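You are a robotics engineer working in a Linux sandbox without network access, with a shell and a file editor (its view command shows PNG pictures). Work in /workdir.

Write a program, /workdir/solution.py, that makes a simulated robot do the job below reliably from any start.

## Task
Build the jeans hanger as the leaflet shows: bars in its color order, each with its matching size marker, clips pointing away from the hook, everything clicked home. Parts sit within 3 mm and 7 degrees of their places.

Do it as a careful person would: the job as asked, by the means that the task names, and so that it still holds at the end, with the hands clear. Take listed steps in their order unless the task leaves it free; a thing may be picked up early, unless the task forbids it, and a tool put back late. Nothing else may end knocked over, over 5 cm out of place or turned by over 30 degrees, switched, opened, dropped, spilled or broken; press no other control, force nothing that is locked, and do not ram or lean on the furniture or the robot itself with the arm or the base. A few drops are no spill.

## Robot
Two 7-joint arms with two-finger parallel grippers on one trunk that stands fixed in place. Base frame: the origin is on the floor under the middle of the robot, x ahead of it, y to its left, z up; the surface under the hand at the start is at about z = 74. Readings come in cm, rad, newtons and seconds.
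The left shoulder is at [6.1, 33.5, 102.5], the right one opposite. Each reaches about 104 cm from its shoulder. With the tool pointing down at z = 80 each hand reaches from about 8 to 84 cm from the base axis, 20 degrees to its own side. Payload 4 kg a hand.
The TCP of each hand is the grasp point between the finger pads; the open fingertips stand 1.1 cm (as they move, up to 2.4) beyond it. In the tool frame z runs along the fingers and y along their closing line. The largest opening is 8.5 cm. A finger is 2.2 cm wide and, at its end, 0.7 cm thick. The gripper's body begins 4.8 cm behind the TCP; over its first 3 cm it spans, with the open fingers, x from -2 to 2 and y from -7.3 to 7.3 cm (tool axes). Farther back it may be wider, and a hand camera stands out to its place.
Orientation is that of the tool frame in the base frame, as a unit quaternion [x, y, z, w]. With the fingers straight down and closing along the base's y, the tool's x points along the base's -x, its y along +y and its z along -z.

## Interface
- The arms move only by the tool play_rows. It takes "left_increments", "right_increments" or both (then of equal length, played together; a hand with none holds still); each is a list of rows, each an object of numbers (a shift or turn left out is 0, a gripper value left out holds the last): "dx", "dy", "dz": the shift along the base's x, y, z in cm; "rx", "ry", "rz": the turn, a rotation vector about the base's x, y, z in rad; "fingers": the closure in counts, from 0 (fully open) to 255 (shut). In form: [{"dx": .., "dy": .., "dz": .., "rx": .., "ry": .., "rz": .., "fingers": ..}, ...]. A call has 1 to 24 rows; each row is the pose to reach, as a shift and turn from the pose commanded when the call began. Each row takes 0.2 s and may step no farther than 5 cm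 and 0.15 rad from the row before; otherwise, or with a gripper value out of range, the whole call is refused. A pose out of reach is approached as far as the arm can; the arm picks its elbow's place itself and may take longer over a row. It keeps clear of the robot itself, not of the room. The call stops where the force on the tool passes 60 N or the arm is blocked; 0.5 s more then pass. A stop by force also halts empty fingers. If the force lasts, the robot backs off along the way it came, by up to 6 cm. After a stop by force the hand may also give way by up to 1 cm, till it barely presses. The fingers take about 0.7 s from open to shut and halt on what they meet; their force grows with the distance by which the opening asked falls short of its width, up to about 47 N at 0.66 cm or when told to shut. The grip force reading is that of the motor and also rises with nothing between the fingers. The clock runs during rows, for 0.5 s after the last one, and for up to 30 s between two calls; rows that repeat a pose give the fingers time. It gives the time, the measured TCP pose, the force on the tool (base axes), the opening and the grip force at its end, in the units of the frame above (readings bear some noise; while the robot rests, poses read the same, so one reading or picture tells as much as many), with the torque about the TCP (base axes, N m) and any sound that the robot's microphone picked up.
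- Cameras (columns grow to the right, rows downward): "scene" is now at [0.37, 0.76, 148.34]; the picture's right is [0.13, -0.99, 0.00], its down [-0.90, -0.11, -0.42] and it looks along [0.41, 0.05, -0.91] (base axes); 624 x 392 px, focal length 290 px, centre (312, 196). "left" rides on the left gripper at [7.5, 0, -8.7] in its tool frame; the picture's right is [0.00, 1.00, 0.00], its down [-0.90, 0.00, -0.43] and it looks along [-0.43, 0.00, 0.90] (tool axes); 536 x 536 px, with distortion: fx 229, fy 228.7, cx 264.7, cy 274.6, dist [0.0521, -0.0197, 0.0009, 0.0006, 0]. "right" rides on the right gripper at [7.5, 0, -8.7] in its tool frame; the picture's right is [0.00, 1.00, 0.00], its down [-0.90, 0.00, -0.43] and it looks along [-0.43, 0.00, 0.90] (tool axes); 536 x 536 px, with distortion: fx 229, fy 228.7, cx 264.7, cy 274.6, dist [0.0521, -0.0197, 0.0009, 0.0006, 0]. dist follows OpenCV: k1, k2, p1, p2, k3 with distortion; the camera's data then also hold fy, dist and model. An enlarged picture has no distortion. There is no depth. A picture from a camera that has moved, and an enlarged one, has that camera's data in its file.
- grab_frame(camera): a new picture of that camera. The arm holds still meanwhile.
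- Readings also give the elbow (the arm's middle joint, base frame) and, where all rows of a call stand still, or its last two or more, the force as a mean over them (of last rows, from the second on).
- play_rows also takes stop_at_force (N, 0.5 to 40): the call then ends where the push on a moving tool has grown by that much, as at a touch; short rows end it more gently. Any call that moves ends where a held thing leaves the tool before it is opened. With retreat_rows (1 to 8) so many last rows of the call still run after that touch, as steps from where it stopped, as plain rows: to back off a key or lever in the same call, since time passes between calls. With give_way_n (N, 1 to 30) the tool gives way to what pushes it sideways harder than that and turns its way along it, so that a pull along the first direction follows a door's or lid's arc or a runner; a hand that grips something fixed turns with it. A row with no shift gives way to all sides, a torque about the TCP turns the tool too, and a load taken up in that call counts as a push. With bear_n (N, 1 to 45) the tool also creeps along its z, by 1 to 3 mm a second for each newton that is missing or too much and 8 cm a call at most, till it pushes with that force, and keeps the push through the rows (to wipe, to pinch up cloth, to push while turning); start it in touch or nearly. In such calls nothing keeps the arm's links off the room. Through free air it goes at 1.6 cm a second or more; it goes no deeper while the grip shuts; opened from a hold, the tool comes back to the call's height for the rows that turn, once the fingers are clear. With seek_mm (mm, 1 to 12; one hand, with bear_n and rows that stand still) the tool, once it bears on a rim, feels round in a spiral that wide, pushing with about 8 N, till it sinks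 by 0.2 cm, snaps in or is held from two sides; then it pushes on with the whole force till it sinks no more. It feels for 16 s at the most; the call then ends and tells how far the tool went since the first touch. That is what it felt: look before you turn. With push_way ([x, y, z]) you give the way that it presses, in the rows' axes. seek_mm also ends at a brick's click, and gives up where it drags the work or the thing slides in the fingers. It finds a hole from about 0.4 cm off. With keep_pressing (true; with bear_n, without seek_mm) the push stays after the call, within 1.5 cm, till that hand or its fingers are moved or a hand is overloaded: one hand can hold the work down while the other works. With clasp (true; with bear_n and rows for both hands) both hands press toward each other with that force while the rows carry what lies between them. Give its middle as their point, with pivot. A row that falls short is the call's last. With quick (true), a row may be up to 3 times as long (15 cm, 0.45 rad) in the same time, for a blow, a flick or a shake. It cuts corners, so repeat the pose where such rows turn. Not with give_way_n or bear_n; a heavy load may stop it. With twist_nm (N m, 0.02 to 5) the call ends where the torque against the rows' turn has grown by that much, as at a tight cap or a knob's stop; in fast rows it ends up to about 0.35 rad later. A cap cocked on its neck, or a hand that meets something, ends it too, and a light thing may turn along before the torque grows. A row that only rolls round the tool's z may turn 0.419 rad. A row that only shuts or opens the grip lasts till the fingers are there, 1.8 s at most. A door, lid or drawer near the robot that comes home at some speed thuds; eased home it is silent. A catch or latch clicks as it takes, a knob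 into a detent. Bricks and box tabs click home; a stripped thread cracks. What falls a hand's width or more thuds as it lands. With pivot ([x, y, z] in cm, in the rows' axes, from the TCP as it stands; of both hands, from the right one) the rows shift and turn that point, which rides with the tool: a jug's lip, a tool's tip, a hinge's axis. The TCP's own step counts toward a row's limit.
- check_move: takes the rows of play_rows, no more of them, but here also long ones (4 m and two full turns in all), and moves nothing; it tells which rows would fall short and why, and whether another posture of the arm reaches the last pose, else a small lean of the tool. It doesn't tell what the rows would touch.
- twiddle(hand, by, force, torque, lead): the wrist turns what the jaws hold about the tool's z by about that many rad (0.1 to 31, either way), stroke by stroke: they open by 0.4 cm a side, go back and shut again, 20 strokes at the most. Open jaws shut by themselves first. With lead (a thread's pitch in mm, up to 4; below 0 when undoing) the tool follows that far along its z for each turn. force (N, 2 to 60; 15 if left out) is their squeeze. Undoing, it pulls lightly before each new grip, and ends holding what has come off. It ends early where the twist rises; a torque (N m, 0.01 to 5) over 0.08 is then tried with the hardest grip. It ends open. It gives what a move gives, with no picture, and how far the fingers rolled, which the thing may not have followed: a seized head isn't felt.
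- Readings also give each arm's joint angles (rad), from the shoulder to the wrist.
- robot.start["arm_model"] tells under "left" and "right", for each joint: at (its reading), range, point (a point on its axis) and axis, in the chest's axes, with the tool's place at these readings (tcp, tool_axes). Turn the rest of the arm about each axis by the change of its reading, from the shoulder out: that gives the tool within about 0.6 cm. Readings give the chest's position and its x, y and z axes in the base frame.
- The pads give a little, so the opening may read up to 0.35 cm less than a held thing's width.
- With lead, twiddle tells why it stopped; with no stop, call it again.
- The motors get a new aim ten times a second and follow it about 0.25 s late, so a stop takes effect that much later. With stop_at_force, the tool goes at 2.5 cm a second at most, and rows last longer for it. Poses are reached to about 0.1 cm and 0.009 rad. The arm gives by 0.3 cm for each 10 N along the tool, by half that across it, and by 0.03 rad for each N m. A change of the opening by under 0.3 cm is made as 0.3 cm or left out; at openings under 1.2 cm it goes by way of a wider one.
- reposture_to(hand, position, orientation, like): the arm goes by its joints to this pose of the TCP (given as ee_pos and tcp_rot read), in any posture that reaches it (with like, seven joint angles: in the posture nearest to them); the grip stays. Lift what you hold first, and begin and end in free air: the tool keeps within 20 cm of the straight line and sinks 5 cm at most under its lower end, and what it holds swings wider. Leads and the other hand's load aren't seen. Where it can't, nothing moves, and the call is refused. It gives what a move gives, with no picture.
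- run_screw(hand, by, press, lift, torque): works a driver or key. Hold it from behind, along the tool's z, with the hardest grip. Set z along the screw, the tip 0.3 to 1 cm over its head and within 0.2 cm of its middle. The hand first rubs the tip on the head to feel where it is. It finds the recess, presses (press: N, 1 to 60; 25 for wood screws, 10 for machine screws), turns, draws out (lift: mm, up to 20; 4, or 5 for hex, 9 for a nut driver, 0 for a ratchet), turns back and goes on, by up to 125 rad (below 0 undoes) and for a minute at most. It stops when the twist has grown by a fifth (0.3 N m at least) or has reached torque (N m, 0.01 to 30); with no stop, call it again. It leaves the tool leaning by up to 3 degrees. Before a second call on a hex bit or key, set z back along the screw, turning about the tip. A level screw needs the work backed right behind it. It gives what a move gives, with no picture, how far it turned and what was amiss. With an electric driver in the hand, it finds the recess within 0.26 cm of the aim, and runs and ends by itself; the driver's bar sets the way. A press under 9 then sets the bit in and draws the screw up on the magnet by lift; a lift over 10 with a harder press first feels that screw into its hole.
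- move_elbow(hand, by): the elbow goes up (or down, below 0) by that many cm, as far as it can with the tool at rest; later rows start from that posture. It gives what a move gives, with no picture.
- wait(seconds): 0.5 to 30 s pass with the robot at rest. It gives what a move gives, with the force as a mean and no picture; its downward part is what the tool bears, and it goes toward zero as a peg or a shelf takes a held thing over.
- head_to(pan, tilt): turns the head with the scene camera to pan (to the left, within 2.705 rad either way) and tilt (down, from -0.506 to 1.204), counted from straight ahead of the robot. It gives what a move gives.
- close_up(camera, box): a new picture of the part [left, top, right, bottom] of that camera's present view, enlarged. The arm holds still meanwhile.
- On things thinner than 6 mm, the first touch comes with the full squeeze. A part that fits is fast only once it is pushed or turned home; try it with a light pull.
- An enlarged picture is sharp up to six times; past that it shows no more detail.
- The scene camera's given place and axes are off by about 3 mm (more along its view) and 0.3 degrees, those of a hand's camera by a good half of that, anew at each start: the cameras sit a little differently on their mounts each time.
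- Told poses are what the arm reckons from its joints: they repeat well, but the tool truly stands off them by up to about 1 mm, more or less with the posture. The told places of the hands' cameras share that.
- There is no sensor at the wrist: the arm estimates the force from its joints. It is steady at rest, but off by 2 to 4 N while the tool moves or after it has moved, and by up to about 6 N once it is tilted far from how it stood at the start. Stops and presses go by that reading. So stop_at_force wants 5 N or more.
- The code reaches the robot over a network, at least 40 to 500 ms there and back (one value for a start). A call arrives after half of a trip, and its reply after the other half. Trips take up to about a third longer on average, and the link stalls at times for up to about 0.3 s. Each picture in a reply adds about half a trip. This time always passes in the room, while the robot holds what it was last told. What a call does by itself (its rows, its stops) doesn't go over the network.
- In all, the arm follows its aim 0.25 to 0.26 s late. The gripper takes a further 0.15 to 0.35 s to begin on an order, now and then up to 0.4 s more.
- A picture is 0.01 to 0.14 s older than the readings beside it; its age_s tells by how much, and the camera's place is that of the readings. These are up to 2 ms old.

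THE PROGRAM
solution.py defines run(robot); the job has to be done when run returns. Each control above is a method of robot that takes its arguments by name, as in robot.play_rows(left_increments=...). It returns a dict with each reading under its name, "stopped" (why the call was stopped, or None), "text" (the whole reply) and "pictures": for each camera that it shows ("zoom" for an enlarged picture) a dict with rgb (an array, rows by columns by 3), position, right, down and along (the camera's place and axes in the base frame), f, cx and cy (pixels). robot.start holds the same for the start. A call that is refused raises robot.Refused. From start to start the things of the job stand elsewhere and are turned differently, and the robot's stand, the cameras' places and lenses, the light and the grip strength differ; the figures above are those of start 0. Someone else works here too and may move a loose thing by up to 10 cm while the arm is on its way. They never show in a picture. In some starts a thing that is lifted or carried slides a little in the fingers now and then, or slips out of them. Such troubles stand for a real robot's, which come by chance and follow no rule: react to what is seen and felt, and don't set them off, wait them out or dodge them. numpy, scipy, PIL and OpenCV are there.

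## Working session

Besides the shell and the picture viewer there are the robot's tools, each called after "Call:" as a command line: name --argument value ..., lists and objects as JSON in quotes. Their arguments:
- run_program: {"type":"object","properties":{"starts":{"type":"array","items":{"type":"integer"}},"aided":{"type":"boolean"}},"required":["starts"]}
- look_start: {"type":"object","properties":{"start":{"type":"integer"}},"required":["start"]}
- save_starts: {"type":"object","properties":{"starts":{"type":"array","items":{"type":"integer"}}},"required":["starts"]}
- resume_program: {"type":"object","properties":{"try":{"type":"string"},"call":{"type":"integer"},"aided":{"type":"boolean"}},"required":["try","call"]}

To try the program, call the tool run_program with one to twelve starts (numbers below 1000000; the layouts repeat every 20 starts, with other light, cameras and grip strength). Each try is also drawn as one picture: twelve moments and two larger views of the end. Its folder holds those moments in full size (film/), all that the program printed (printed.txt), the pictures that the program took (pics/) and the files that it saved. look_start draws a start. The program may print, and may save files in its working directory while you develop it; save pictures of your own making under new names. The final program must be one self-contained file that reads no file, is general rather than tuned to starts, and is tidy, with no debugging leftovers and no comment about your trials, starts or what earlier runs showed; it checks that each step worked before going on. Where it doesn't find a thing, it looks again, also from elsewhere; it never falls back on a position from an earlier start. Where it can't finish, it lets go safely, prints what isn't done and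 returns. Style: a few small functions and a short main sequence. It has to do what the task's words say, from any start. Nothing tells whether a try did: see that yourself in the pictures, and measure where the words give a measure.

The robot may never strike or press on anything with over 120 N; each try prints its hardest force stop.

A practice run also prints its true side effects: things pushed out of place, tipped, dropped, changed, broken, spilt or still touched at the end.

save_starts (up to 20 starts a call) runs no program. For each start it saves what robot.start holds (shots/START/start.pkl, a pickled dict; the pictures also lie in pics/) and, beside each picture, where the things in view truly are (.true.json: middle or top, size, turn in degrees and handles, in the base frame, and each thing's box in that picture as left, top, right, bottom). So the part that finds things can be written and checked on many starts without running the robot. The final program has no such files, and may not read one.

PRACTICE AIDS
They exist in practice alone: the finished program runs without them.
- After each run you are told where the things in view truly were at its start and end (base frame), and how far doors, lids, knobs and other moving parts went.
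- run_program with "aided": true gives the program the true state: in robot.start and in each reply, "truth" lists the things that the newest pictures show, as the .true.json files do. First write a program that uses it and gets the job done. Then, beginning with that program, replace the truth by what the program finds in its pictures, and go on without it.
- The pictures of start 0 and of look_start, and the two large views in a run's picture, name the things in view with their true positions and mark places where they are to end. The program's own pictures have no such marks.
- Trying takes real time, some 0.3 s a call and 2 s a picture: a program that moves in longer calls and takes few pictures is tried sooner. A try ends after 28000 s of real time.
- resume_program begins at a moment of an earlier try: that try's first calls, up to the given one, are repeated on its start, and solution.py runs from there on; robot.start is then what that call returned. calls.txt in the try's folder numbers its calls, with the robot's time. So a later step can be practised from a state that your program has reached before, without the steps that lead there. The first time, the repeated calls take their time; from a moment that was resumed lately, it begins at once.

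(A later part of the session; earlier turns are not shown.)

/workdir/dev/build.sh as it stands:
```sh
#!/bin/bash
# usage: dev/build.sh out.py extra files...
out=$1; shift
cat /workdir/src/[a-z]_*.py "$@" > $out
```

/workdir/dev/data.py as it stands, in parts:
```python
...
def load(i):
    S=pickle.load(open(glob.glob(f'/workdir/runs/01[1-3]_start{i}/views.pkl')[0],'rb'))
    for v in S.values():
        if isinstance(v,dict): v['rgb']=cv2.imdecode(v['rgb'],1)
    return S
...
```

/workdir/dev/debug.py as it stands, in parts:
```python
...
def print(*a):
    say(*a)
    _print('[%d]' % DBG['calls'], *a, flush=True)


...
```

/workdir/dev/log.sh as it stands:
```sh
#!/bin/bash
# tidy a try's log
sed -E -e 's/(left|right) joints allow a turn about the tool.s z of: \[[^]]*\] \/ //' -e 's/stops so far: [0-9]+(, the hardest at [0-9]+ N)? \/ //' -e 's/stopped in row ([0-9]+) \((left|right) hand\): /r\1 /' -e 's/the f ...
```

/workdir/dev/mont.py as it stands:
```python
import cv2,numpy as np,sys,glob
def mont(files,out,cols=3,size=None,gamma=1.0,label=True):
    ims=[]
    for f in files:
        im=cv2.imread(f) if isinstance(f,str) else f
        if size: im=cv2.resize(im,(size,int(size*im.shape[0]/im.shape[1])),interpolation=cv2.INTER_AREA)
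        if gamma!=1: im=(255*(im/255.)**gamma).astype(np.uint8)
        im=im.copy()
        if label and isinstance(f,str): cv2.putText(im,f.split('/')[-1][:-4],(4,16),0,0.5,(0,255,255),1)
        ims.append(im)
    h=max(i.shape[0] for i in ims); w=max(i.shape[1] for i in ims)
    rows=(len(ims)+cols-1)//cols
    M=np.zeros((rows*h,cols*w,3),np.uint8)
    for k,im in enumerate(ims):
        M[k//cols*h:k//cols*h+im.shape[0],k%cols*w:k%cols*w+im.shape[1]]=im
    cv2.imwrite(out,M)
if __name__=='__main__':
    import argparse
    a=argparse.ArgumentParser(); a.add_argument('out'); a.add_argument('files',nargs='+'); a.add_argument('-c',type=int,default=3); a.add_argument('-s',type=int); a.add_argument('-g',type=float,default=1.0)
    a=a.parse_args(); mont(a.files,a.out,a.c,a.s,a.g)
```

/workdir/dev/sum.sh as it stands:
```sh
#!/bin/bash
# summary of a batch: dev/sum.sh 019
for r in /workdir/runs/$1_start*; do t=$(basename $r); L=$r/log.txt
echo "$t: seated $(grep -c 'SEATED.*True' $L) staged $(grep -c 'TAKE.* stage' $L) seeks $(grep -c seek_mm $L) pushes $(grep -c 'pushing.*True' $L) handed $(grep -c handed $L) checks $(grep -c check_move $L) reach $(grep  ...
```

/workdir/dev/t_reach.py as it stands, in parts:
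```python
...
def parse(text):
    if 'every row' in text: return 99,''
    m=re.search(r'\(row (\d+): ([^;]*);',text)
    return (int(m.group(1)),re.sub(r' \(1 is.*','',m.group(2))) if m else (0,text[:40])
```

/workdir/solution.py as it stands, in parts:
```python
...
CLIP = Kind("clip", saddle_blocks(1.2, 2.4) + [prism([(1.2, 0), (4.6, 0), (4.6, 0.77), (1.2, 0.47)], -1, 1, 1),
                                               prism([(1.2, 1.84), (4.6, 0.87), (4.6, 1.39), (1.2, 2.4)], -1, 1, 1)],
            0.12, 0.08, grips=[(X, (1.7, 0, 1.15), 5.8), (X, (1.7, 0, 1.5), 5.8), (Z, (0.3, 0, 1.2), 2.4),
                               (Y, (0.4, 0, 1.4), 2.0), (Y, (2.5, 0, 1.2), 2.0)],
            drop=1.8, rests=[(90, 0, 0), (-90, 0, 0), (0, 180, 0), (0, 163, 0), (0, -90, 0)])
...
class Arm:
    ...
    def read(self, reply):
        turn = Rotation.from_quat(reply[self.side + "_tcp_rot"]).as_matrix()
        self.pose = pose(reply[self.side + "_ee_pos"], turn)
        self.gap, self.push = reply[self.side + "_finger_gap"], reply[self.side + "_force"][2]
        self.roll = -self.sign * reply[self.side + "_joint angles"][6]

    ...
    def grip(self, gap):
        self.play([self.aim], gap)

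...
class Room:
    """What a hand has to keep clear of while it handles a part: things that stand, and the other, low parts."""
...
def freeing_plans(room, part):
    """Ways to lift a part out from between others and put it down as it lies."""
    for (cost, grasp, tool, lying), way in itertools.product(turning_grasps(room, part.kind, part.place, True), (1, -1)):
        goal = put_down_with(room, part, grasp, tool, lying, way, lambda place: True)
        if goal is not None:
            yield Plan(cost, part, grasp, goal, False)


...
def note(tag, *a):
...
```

```bash
cd /workdir; dev/log.sh 025_start55 | sed -n '/^\[69[0-9] /p;/^\[7[0-4][0-9] /p' | cut -c1-260 | head -30; grep -h ROUGH runs/025_*/log.txt | cut -c1-150; dev/sum.sh 025
```

```text
[695 1128s] settled 5 [-0.01 0. 0.08] [-0. -0.01 -0. ]
[696 1129s] right {'stop_at_force': 6} z 79.61 f 0 gap 5.80 r6 touch
[696 1129s] height clip 1.76 off [ 0.02 -0.01] turn [-0.07 -0.38 -0.22] f 0
[697 1132s] height clip 0.18 off [ 0.03 -0.05] turn [ 0.05 0.19 -0.11] f 10
[699 1135s] right {'bear_n': 28, } z 77.89 f 28 gap 5.80 heard: snap
[699 1135s] height clip 0.04 off [-0.02 -0.03] turn [ 0.05 -0.15 0.01] f 28
[701 1139s] SEATED black clip True
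[705 1147s] look black clip 1.61 [ 62.44 -42.55 74.98 64.82 0.15 -179.76] err [0.04 0.13 0.09] yaw 0 tilt 65/64
[706 1147s] TAKE black clip right stage cost 2.3 w 5.8 o 7.0 -24 48 [ 60.73 -40.47 77.25] [ 59.12 -36.04 77.56]
[712 1162s] right {} z 82.56 f 2 gap 4.73 r15 the held thing left the tool; the commanded pose is now th
[713 1165s] Looking again: the right arm was stopped on its way.
[718 1178s] frame 0.95 [ 50.1 -0.47 74.67 0.02 -0.04 -89.42] err [0.1 0.13 0.07] yaw 1 tilt 0/0
[725 1178s] found black clip [26.51 24.7 0.3 ] err [ 0.26 0.18 -0. ] yaw 0 tilt 90/90
[725 1178s] found black clip [34.74 9.61 1.2 ] err [0.25 0.09 0.1 ] yaw 0 tilt 0/0
[729 1199s] look black clip 1.70 [ 61.15 -36.25 74.69 0. 0. 139.22] err [0.07 0.06 0.09] yaw 0 tilt 0/0
[730 1199s] TAKE black clip right seat cost 0.7 w 5.8 o 7.0 0 0 [ 59.87 -35.14 77.23] [58.64 -9.93 77.63]
[739 1213s] held clip 0.98 [ 0.01 -0.02 0.02 -1.57 0.09 0.06] err [0.02 0.04 0.19] yaw 0 tilt 2/0 gap 5.80
[739 1213s] sight 0.99 [ 0.1 -0.06 0. 0.04 -0.08 -0.03]
[739 1213s] bar 0.84 [-0.03 0.05 0. 0. 0. 0.05]
[745 1219s] settled 5 [-0.01 0.03 -0.04] [ 0. -0. -0.]
[746 1222s] height clip 0.20 off [ 0.04 -0.05] turn [0.07 0.25 0.2 ] f 5
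[748 1225s] right {'bear_n': 28, } z 77.67 f 28 gap 5.80 heard: snap
[748 1225s] height clip 0.01 off [ 0.04 -0.03] turn [ 0.07 -0.1 -0.03] f 28
025_start40: seated 17 staged 16 seeks 2 pushes 3 handed 0 checks 0 reach 0 maxq1 1.63 minq2 0.3
025_start41: seated 17 staged 15 seeks 3 pushes 1 handed 0 checks 5 reach 0 maxq1 1.73 minq2 0.22
025_start43: seated 15 staged 18 seeks 4 pushes 3 handed 0 checks 14 reach 0 maxq1 1.46 minq2 0.22
025_start45: seated 17 staged 14 seeks 2 pushes 1 handed 0 checks 11 reach 0 maxq1 1.63 minq2 0.22
025_start46: seated 17 staged 9 seeks 5 pushes 2 handed 2 checks 0 reach 0 maxq1 1.6 minq2 0.23
025_start47: seated 17 staged 18 seeks 3 pushes 2 handed 0 checks 2 reach 0 maxq1 1.64 minq2 0.33
025_start49: seated 17 staged 26 seeks 5 pushes 3 handed 0 checks 15 reach 0 maxq1 1.59 minq2 0.3
025_start51: seated 17 staged 13 seeks 4 pushes 4 handed 0 checks 4 reach 0 maxq1 1.65 minq2 0.33
025_start52: seated 17 staged 17 seeks 2 pushes 1 handed 0 checks 2 reach 0 maxq1 1.59 minq2 0.32
025_start55: seated 17 staged 18 seeks 5 pushes 1 handed 0 checks 2 reach 0 maxq1 1.66 minq2 0.33
025_start57: seated 17 staged 9 seeks 2 pushes 4 handed 0 checks 1 reach 0 maxq1 1.28 minq2 0.22
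025_start58: seated 17 staged 14 seeks 2 pushes 3 handed 1 checks 0 reach 0 maxq1 1.54 minq2 0.33
```

```bash
cd /workdir; cp -r src dev/src_025; cat > dev/rough.py <<'EOF'


# ================================================================ practice only: take every part once with a skewed rough grip
_plans_for, _carry_out, DONE = plans_for, carry_out, set()


def plans_for(bench, choice):
    part = choice.parts[0] if choice.parts else None
    if part and part not in DONE and (part.kind is not CLIP or sum(p.kind is CLIP for p in DONE) < 3):
        plans = list(itertools.islice(freeing_plans(Room(bench, part), part), 40))
        yield from [p for p in plans if p.grasp.grip.give > 0.9] or plans
    yield from _plans_for(bench, choice)


def carry_out(bench, plan, seat):
    DONE.add(plan.part)
    _carry_out(bench, plan, seat)
EOF
dev/build.sh solution.py dev/debug.py dev/rough.py; python -c "import ast;ast.parse(open('solution.py').read())"
```

```text
(no output)
```

Call:
run_program --starts '[43,51]' --aided true

```text
start 43: the program ran to its end; ended at 1584 s after 924 calls; force stops 0; side effects: none; picture: runs/026_start43/film.png
truly, at the start (base frame, cm): hanger frame middle [40.2, 9.2, 75.4], turned -91.0 degrees; hanger hook middle [29.9, 31.0, 75.7], turned -91.0 degrees; pink hanger bar middle [40.7, 44.3, 75.3], turned -91.0 degrees; teal hanger bar middle [40.8, 53.3, 75.3], turned -91.0 degrees; yellow hanger bar middle [40.6, 39.8, 75.3], turned -91.0 degrees; purple hanger bar middle [40.7, 48.8, 75.3], turned -91.0 degrees; hanger clip middle [32.2, -15.1, 75.6], turned -19.0 degrees; hanger clip middle [39.5, -16.6, 75.8], turned -99.0 degrees; hanger clip middle [45.5, -12.3, 75.6], turned 173.0 degrees; hanger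 clip middle [54.0, -19.8, 75.6], turned 166.0 degrees; hanger clip middle [28.3, -25.8, 75.6], turned -158.0 degrees; hanger clip middle [22.1, -26.5, 75.3], turned 93.0 degrees; hanger clip middle [46.3, -32.1, 75.5], turned 33.0 degrees; hanger clip middle [53.4, -28.1, 75.6], turned -63.0 degrees; pink size marker middle [26.1, -15.1, 75.7], turned -178.0 degrees; teal size marker middle [41.5, -24.0, 75.7], turned 151.0 degrees
truly, at the end (base frame, cm): hanger frame middle [40.1, 8.8, 75.4], turned -91.0 degrees; hanger hook middle [40.3, 28.2, 76.2], turned -91.0 degrees; pink hanger bar middle [40.2, 16.0, 76.1], turned -91.0 degrees; teal hanger bar middle [40.1, 8.5, 76.1], turned 89.0 degrees; yellow hanger bar middle [40.0, 1.0, 76.1], turned -91.0 degrees; purple hanger bar middle [39.9, -6.5, 76.1], turned -91.0 degrees; hanger clip middle [31.4, -8.1, 76.2], turned -91.0 degrees; hanger clip middle [31.7, 14.4, 76.2], turned -91.0 degrees; hanger clip middle [31.6, 6.9, 76.2], turned -91.0 degrees; hanger clip middle [48.6, 6.7, 76.2], turned -91.0 degrees; hanger clip middle [48.5, -0.8, 76.2], turned -91.0 degrees; hanger clip middle [31.5, -0.6, 76.2], turned -91.0 degrees; hanger clip middle [48.7, 14.2, 76.2], turned -91.0 degrees; hanger clip middle [48.4, -8.3, 76.2], turned -91.0 degrees; pink size marker middle [40.2, 16.0, 76.1], turned -90.0 degrees; teal size marker middle [40.1, 8.5, 76.1], turned -91.0 degrees
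[221] Looking again: the yellow bar slipped out of the fingers.
[922] The hanger is built.
[924] real 1991 s cpu 274

start 51: the program ran to its end; ended at 1614 s after 846 calls; force stops 0; side effects: none; picture: runs/026_start51/film.png
truly, at the start (base frame, cm): hanger frame middle [50.1, 9.3, 75.4], turned -90.0 degrees; hanger hook middle [56.4, 32.3, 75.7], turned 172.0 degrees; pink hanger bar middle [45.4, 44.9, 75.3], turned -88.0 degrees; teal hanger bar middle [50.1, 53.5, 75.3], turned -90.0 degrees; yellow hanger bar middle [50.1, 40.0, 75.3], turned -90.0 degrees; purple hanger bar middle [50.1, 49.0, 75.3], turned -90.0 degrees; hanger clip middle [39.4, -17.5, 75.6], turned 61.0 degrees; hanger clip middle [49.5, -12.6, 75.6], turned -39.0 degrees; hanger clip middle [56.3, -16.4, 75.8], turned -87.0 degrees; hanger clip middle [75.0, -21.9, 75.0], turned 101.0 degrees; hanger clip middle [40.1, -24.3, 75.6], turned -179.0 degrees; hanger clip middle [49.6, -30.9, 75.6], turned -57.0 degrees; hanger clip middle [60.3, -28.7, 75.6], turned -113.0 degrees; hanger clip middle [67.4, -30.2, 75.5], turned -10.0 degrees; pink size marker middle [32.3, 6.9, 75.4], turned 164.0 degrees; teal size marker middle [47.9, -23.8, 75.7], turned -130.0 degrees
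truly, at the end (base frame, cm): hanger frame middle [50.2, 9.1, 75.4], turned -90.0 degrees; hanger hook middle [50.1, 28.4, 76.2], turned -90.0 degrees; pink hanger bar middle [50.2, 16.2, 76.1], turned -90.0 degrees; teal hanger bar middle [50.2, 8.7, 76.1], turned -90.0 degrees; yellow hanger bar middle [50.2, 1.2, 76.1], turned -90.0 degrees; purple hanger bar middle [50.2, -6.3, 76.1], turned -90.0 degrees; hanger clip middle [41.7, -0.5, 76.2], turned -90.0 degrees; hanger clip middle [41.7, -8.0, 76.2], turned -90.0 degrees; hanger clip middle [41.7, 14.5, 76.2], turned -90.0 degrees; hanger clip middle [58.7, 14.5, 76.2], turned -90.0 degrees; hanger clip middle [41.7, 7.0, 76.2], turned -90.0 degrees; hanger clip middle [58.7, -0.5, 76.2], turned -90.0 degrees; hanger clip middle [58.7, 7.0, 76.2], turned -90.0 degrees; hanger clip middle [58.7, -8.0, 76.2], turned -90.0 degrees; pink size marker middle [50.2, 16.2, 76.1], turned -90.0 degrees; teal size marker middle [50.2, 8.7, 76.1], turned -90.0 degrees
[844] The hanger is built.
[846] real 1934 s cpu 120
```

```bash
cd /workdir; grep -h -A2 ROUGH runs/026_start43/log.txt | grep -v '^--' | cut -c1-140 | head -40; grep -c ROUGH runs/026_*/log.txt
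```

```text
[93 205s] TAKE black hook right stage ROUGH cost 2.1 w 2.8 o 4.0 0 0 [30.42 28.   77.91] [ 38.71 -27.42  77.87]
[101 224s]     right {'stop_at_force': 6} z 78.98 f 1 gap 2.20 stopped in row 7 (right hand): the force on the tool changed by as much as wa
[107 230s]     rise 0.4 share 0.84 support 0.01 score 1.49 [ 38.91 -28.97  75.12  21.98   6.03 -95.45]
[175 342s] TAKE teal bar left stage ROUGH cost 4.3 w 1.2 o 2.4 0 0 [36.68 53.41 77.53] [44.2  53.44 77.88]
[189 369s] look teal bar 1.74 [40.31 53.28 74.63 -0.    0.   91.8 ] err [ 0.11 -0.02  0.03] yaw -0 tilt 0/0
[190 369s] TAKE teal bar left seat cost 0.0 w 1.2 o 2.4 0 0 [43.51 53.38 77.51] [43.44  8.74 78.38]
[216 403s] TAKE yellow bar left stage ROUGH cost 2.0 w 1.2 o 2.4 0 0 [44.96 39.73 77.65] [44.2  53.44 77.68]
[221 413s]     left {} z 82.60 f -0 gap 0.00 stopped in row 3 (left hand): the held thing left the tool; the commanded pose is now the 
[221 413s] Looking again: the yellow bar slipped out of the fingers.
[289 542s] TAKE purple bar left stage ROUGH cost 2.0 w 1.2 o 2.4 0 0 [44.95 48.75 77.44] [45.52 46.67 77.68]
[302 559s] look purple bar 1.70 [ 41.71  45.01  74.61   0.     0.   113.81] err [ 0.11 -0.09  0.01] yaw -0 tilt 0/0
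[303 559s] TAKE purple bar left seat cost 0.0 w 1.2 o 2.4 0 0 [44.64 46.31 77.49] [43.24 -6.23 78.38]
[342 620s] TAKE black clip right stage ROUGH cost 0.0 w 2.6 o 3.8 0 0 [ 44.61 -12.65  77.75] [ 44.06 -18.83  77.78]
[355 641s] look black clip 1.60 [ 39.82 -14.91  74.66   0.     0.   -98.77] err [0.06 0.01 0.06] yaw 0 tilt 0/0
[358 648s] look black clip 1.43 [ 39.83 -14.87  74.68  -0.     0.   -98.7 ] err [0.07 0.05 0.08] yaw 0 tilt 0/0
[359 648s] TAKE black clip right stage ROUGH cost 0.1 w 2.6 o 3.8 0 0 [ 39.89 -14.73  78.12] [ 36.39 -20.44  78.18]
[372 670s] look black clip 1.65 [  36.16  -20.61   74.63    0.      0.   -153.05] err [0.04 0.02 0.03] yaw -0 tilt 0/0
[375 675s] look black clip 1.64 [  36.18  -20.59   74.58   -0.      0.   -153.14] err [ 0.07  0.04 -0.02] yaw -0 tilt 0/0
[416 739s] TAKE black clip right stage ROUGH cost 0.1 w 2.7 o 3.9 0 0 [ 52.2  -19.49  77.72] [ 51.57 -21.87  77.77]
[429 763s] look black clip 1.71 [  47.03  -19.01   75.62   90.     -0.   -168.18] err [0.02 0.01 0.02] yaw -0 tilt 90/90
[430 763s] TAKE black clip right stage cost 1.9 w 5.8 o 6.4 -24 58 [ 44.91 -17.18  77.26] [ 42.86 -21.4   77.32]
[765 1356s] TAKE pink marker right stage ROUGH cost 1.5 w 2.7 o 3.9 0 0 [ 27.09 -14.67  77.96] [ 32.44 -17.88  77.97]
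[778 1375s] look pink marker 1.87 [ 31.17 -18.76  74.71   0.    -0.    35.48] err [0.07 0.04 0.11] yaw 0 tilt 0/0
[782 1381s] look pink marker 1.87 [ 31.14 -18.82  74.64   0.     0.    34.94] err [ 0.04 -0.02  0.04] yaw -0 tilt 0/0
[808 1415s] TAKE teal marker right stage ROUGH cost 0.1 w 2.5 o 3.7 0 0 [ 41.7  -23.98  77.87] [ 41.67 -23.33  77.98]
[821 1436s] look teal marker 1.73 [ 41.38 -23.61  74.57   0.     0.    44.73] err [-0.02 -0.01 -0.03] yaw 1 tilt 0/0
[822 1436s] TAKE teal marker right seat cost 0.1 w 2.3 o 3.5 0 0 [ 41.38 -23.61  77.57] [40.13  8.53 78.1 ]
[848 1470s] TAKE yellow marker right stage ROUGH cost 0.1 w 2.0 o 3.2 0 0 [ 63.72 -18.8   77.41] [ 52.31 -19.74  78.01]
[861 1491s] look yellow marker 1.81 [ 51.7  -20.11  74.71  -0.    -0.    21.57] 
[862 1491s] TAKE yellow marker right seat cost 0.1 w 2.3 o 3.5 0 0 [ 51.7  -20.11  77.71] [40.04  1.02 78.1 ]
[887 1525s] TAKE purple marker right stage ROUGH cost 0.6 w 2.5 o 3.7 0 0 [ 36.79 -32.07  77.99] [ 37.12 -26.44  78.59]
[900 1545s] look purple marker 1.72 [ 36.73 -26.68  74.71  -0.    -0.    17.22] 
[901 1545s] TAKE purple marker right seat cost 0.4 w 2.3 o 3.5 0 0 [ 36.73 -26.68  77.71] [39.97 -6.5  78.1 ]
runs/026_start43/log.txt:11
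runs/026_start51/log.txt:9
```

View /workdir/runs/026_start43/film.png

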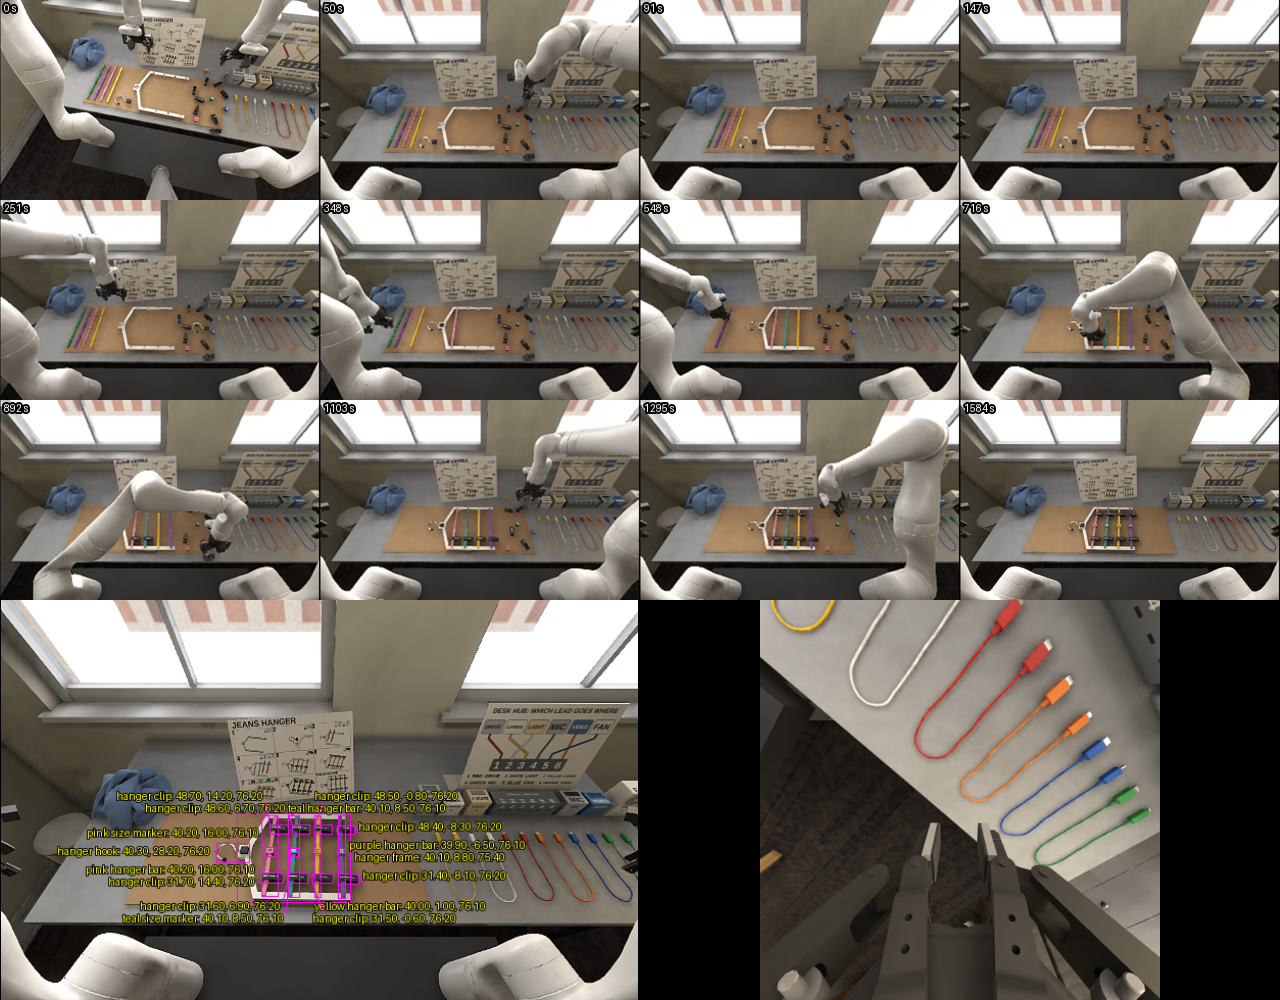

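```bash
cd /workdir; cat > dev/final.sh <<'EOF'
#!/bin/bash
cat /workdir/src/[a-z]_*.py | grep -v '^\s*note(' > /workdir/solution.py
EOF
chmod +x dev/final.sh; awk 'length>120 {print FILENAME":"FNR": "length}' src/*.py | wc -l; awk 'length>120 && $0 !~ /^ *note\(/ {print FILENAME":"FNR":"$0}' src/*.py | sed 's/^src\///'
```

```text
30
b_camera.py:78:        ground = (np.linalg.norm(cast, axis=-1) < 0.16) & (free & (light > light.mean() / 2))[::6, ::6, None].astype(bool)
b_camera.py:190:    return [place] + [nudged(place, distance * np.array([np.cos(a), np.sin(a), 0])) for a in np.arange(8) * np.pi * 0.75]
d_arm.py:8:WRIST_BLOCKS = np.array([box(-5.3, 4.5, -4.5, 4.5, -36, -8.5), box(4.5, 9.8, -2.5, 2.5, -14, -7.8), box(4.5, 7.7, -4.5, 4.5, -17, -14)])
d_arm.py:150:        return [tool_pose(start[:3, 3] + t * shift, yaw + t * spin, lean + t * tilt) for t in np.arange(1, count + 1) / count]
d_arm.py:158:        miss = np.linalg.norm(self.pose[:3, 3] - self.aim[:3, 3]) + 15 * np.linalg.norm(turn_between(self.aim, self.pose))
d_arm.py:204:        return max((max(twist, 1.2 * max(across - 0.4, 0) - twist) - 2.1) / 0.6, (across - 1) / 0.25, (33 - span) / 5, (span - 66) / 4)
d_arm.py:210:        """A cost for strain, for trying again, for a rolled wrist, for reaching across the body and for changing arms."""
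d_arm.py:212:        return 2 * max(self.strain(tool), 0) + 2 * self.tries(tool) + 0.1 * abs(self.twist(tool)) + 0.02 * across + 0.3 * self.parked
d_arm.py:234:        view = self.camera.close_up(apply(self.pose, box(-2, 2, -self.gap / 2 - 1.5, self.gap / 2 + 1.5, -2, 3)), self.pose)
d_arm.py:236:        found = best_fit([view], pad_outline(self.gap), guesses, 0.97, slack=(0.3, 0.3, 0.3, 1e-3, 1e-3, 1e-3), widest=0.5)
e_find.py:78:        scores = -np.einsum("spc,pc->s", seen, doubled(view.pixels(points + 0.01 * along) - pixels)) - 0.15 * len(points)
e_find.py:109:            found = fit([view], kind, guess, slack=(1, 1, 0.3 if near else 0.06, tilt, tilt, 0.3), others=known, widest=0.35)
f_bench.py:70:                         others=[apply(rough @ part.seat, part.kind.blocks) for part in bench.parts if part.seat is not None])
f_bench.py:88:    bench.board = planes_of(prism(cv2.boxPoints(cv2.minAreaRect(largest_patch(view, "board", bench.level))), 0, 200)[None])
f_bench.py:113:        found = identify(view, part.colour, kind, view.on_level(spot, level + 1), level, known, tumbles or rise > 0, part.place)
f_bench.py:114:        trust, points = found.share and found.share + agreement(view, kind, part.colour, found.place), apply(found.place, kind.cloud)
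f_bench.py:116:        results.append((trust - max(abs(support) - 0.15, 0) * (1 if support < 0 else 0.4), trust, tidied(kind, found.place)))
g_plan.py:25:        self.low = np.vstack([np.zeros((0, 3))] + [apply(other.place, other.kind.cloud) for other in bench.others(part)])
g_plan.py:87:                yield Plan(grasp.cost + 0.2 * abs(arm.twist(tool)) + 2 * max(arm.strain(tool), 0), part, grasp, tool, True)
g_plan.py:117:                options.append((grasp.cost + risk - 10 * lying[2, 2], grasp, nudged(tool, shift), kind.lying(lying, (0, 0), 0)))
g_plan.py:124:        return any(plan.cost < 4.4 * strain and plan.grasp.arm.strain(plan.grasp.tool) < strain and plan.grasp.arm.strain(plan.goal) < 1
g_plan.py:147:            goal = put_down_with(room, part, grasp, tool, lying, way, lambda place: leads_on(room, part, place, seat, strain))
g_plan.py:154:    for (cost, grasp, tool, lying), way in itertools.product(turning_grasps(room, part.kind, part.place, True), (1, -1)):
g_plan.py:167:    straight = [plan for room, part in rooms if choice.direct for plan in seating_plans(room, part, part.place, choice.seat)]
g_plan.py:183:    clouds = {part: apply(inverse(bench.frame.place @ job.seat) @ part.place, part.kind.cloud) for part in bench.in_sight()}
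g_plan.py:188:    """What could be moved next, the most useful first: the jobs' parts or what blocks their seats, then their neighbours.
h_move.py:92:    for arm, (x, y, lean) in itertools.product(bench.arms[::-1], ((48, 8, 0.7), (36, 8, 0), (36, 42, 0), (50, 35, 0.7))):
i_build.py:93:        fits[quarters] = best_fit([view], COLLARED, guesses, 0.97, slack=(0.5, 0.05, 0.1, 0.01, 0.02, 0.01), axes=axes, widest=0.35)
i_build.py:137:    found = best_fit(views, arm.part.kind, guesses, 0.93, slack=(0.5, 0.05, 0.5, 0.01, 0.2, 0.01), axes=axes, widest=0.5)
i_build.py:147:    views = [arm.look(), arm.look(apply(arm.pose, box(6, 13, -4, 4, 2, 5) if kind is BAR else box(-3, 5, -4.2, 4.2, 2, 5)))]
```

```bash
cd /workdir; export OMP_NUM_THREADS=1; ls pics start0/pics | head -30; ls runs/00[2-9]*/pics | head -60; python - <<'EOF'
exec(open('/workdir/dev/data.py').read())
S=load(0); print({k:(v['rgb'].shape,round(v['f'])) for k,v in S.items() if isinstance(v,dict)})
EOF
```

```text
pics:

start0/pics:
000_left.json
000_left.png
000_right.json
000_right.png
000_scene.json
000_scene.png
runs/002_start1/pics:
000_left.json
000_left.png
000_right.json
000_right.png
000_scene.json
000_scene.png

runs/003_start0/pics:
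000_left.json
000_left.png
000_right.json
000_right.png
000_scene.json
000_scene.png
004_scene.json
004_scene.png
005_zoom.json
005_zoom.png
006_zoom.json
006_zoom.png
007_zoom.json
007_zoom.png
008_zoom.json
008_zoom.png
009_zoom.json
009_zoom.png
010_zoom.json
010_zoom.png
011_zoom.json
011_zoom.png
012_zoom.json
012_zoom.png
013_zoom.json
013_zoom.png
014_zoom.json
014_zoom.png

runs/004_start0/pics:
000_left.json
000_left.png
000_right.json
000_right.png
000_scene.json
000_scene.png
002_left.json
002_left.png
003_zoom.json
003_zoom.png
005_zoom.json
005_zoom.png
008_zoom.json
008_zoom.png
010_left.json
010_left.png
011_zoom.json
011_zoom.png
014_left.json
014_left.png
015_zoom.json
{'left_stereo0': ((536, 536, 3), 225), 'left_stereo1': ((536, 536, 3), 225), 'left_stereo2': ((536, 536, 3), 225), 'right_stereo0': ((536, 536, 3), 225), 'right_stereo1': ((536, 536, 3), 225), 'right_stereo2': ((536, 536, 3), 225), 'scene': ((392, 624, 3), 290), 'tile0': ((392, 624, 3), 741), 'tile1': ((392, 624, 3), 741), 'tile2': ((392, 624, 3), 994), 'tile3': ((392, 624, 3), 1230), 'leaflet': ((392, 624, 3), 1028), 'left_fingers0': ((536, 536, 3), 515), 'right_fingers0': ((536, 536, 3), 510), 'near0': ((536, 536, 3), 1340), 'near1': ((536, 536, 3), 1383), 'near2': ((536, 536, 3), 1015), 'near3': ((536, 536, 3), 1161), 'near4': ((536, 536, 3), 1314), 'near5': ((536, 536, 3), 1374), 'near6': ((536, 536, 3), 1372), 'near7': ((536, 536, 3), 1083)}
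```

```bash
cd /workdir; export OMP_NUM_THREADS=1; rm -f /tmp/m.png; python dev/mont.py /tmp/m.png runs/003_start0/pics/0{05,06,07,08,09,10,11,12,13,14}_zoom.png -c 3 -s 520
```

```text
(no output)
```

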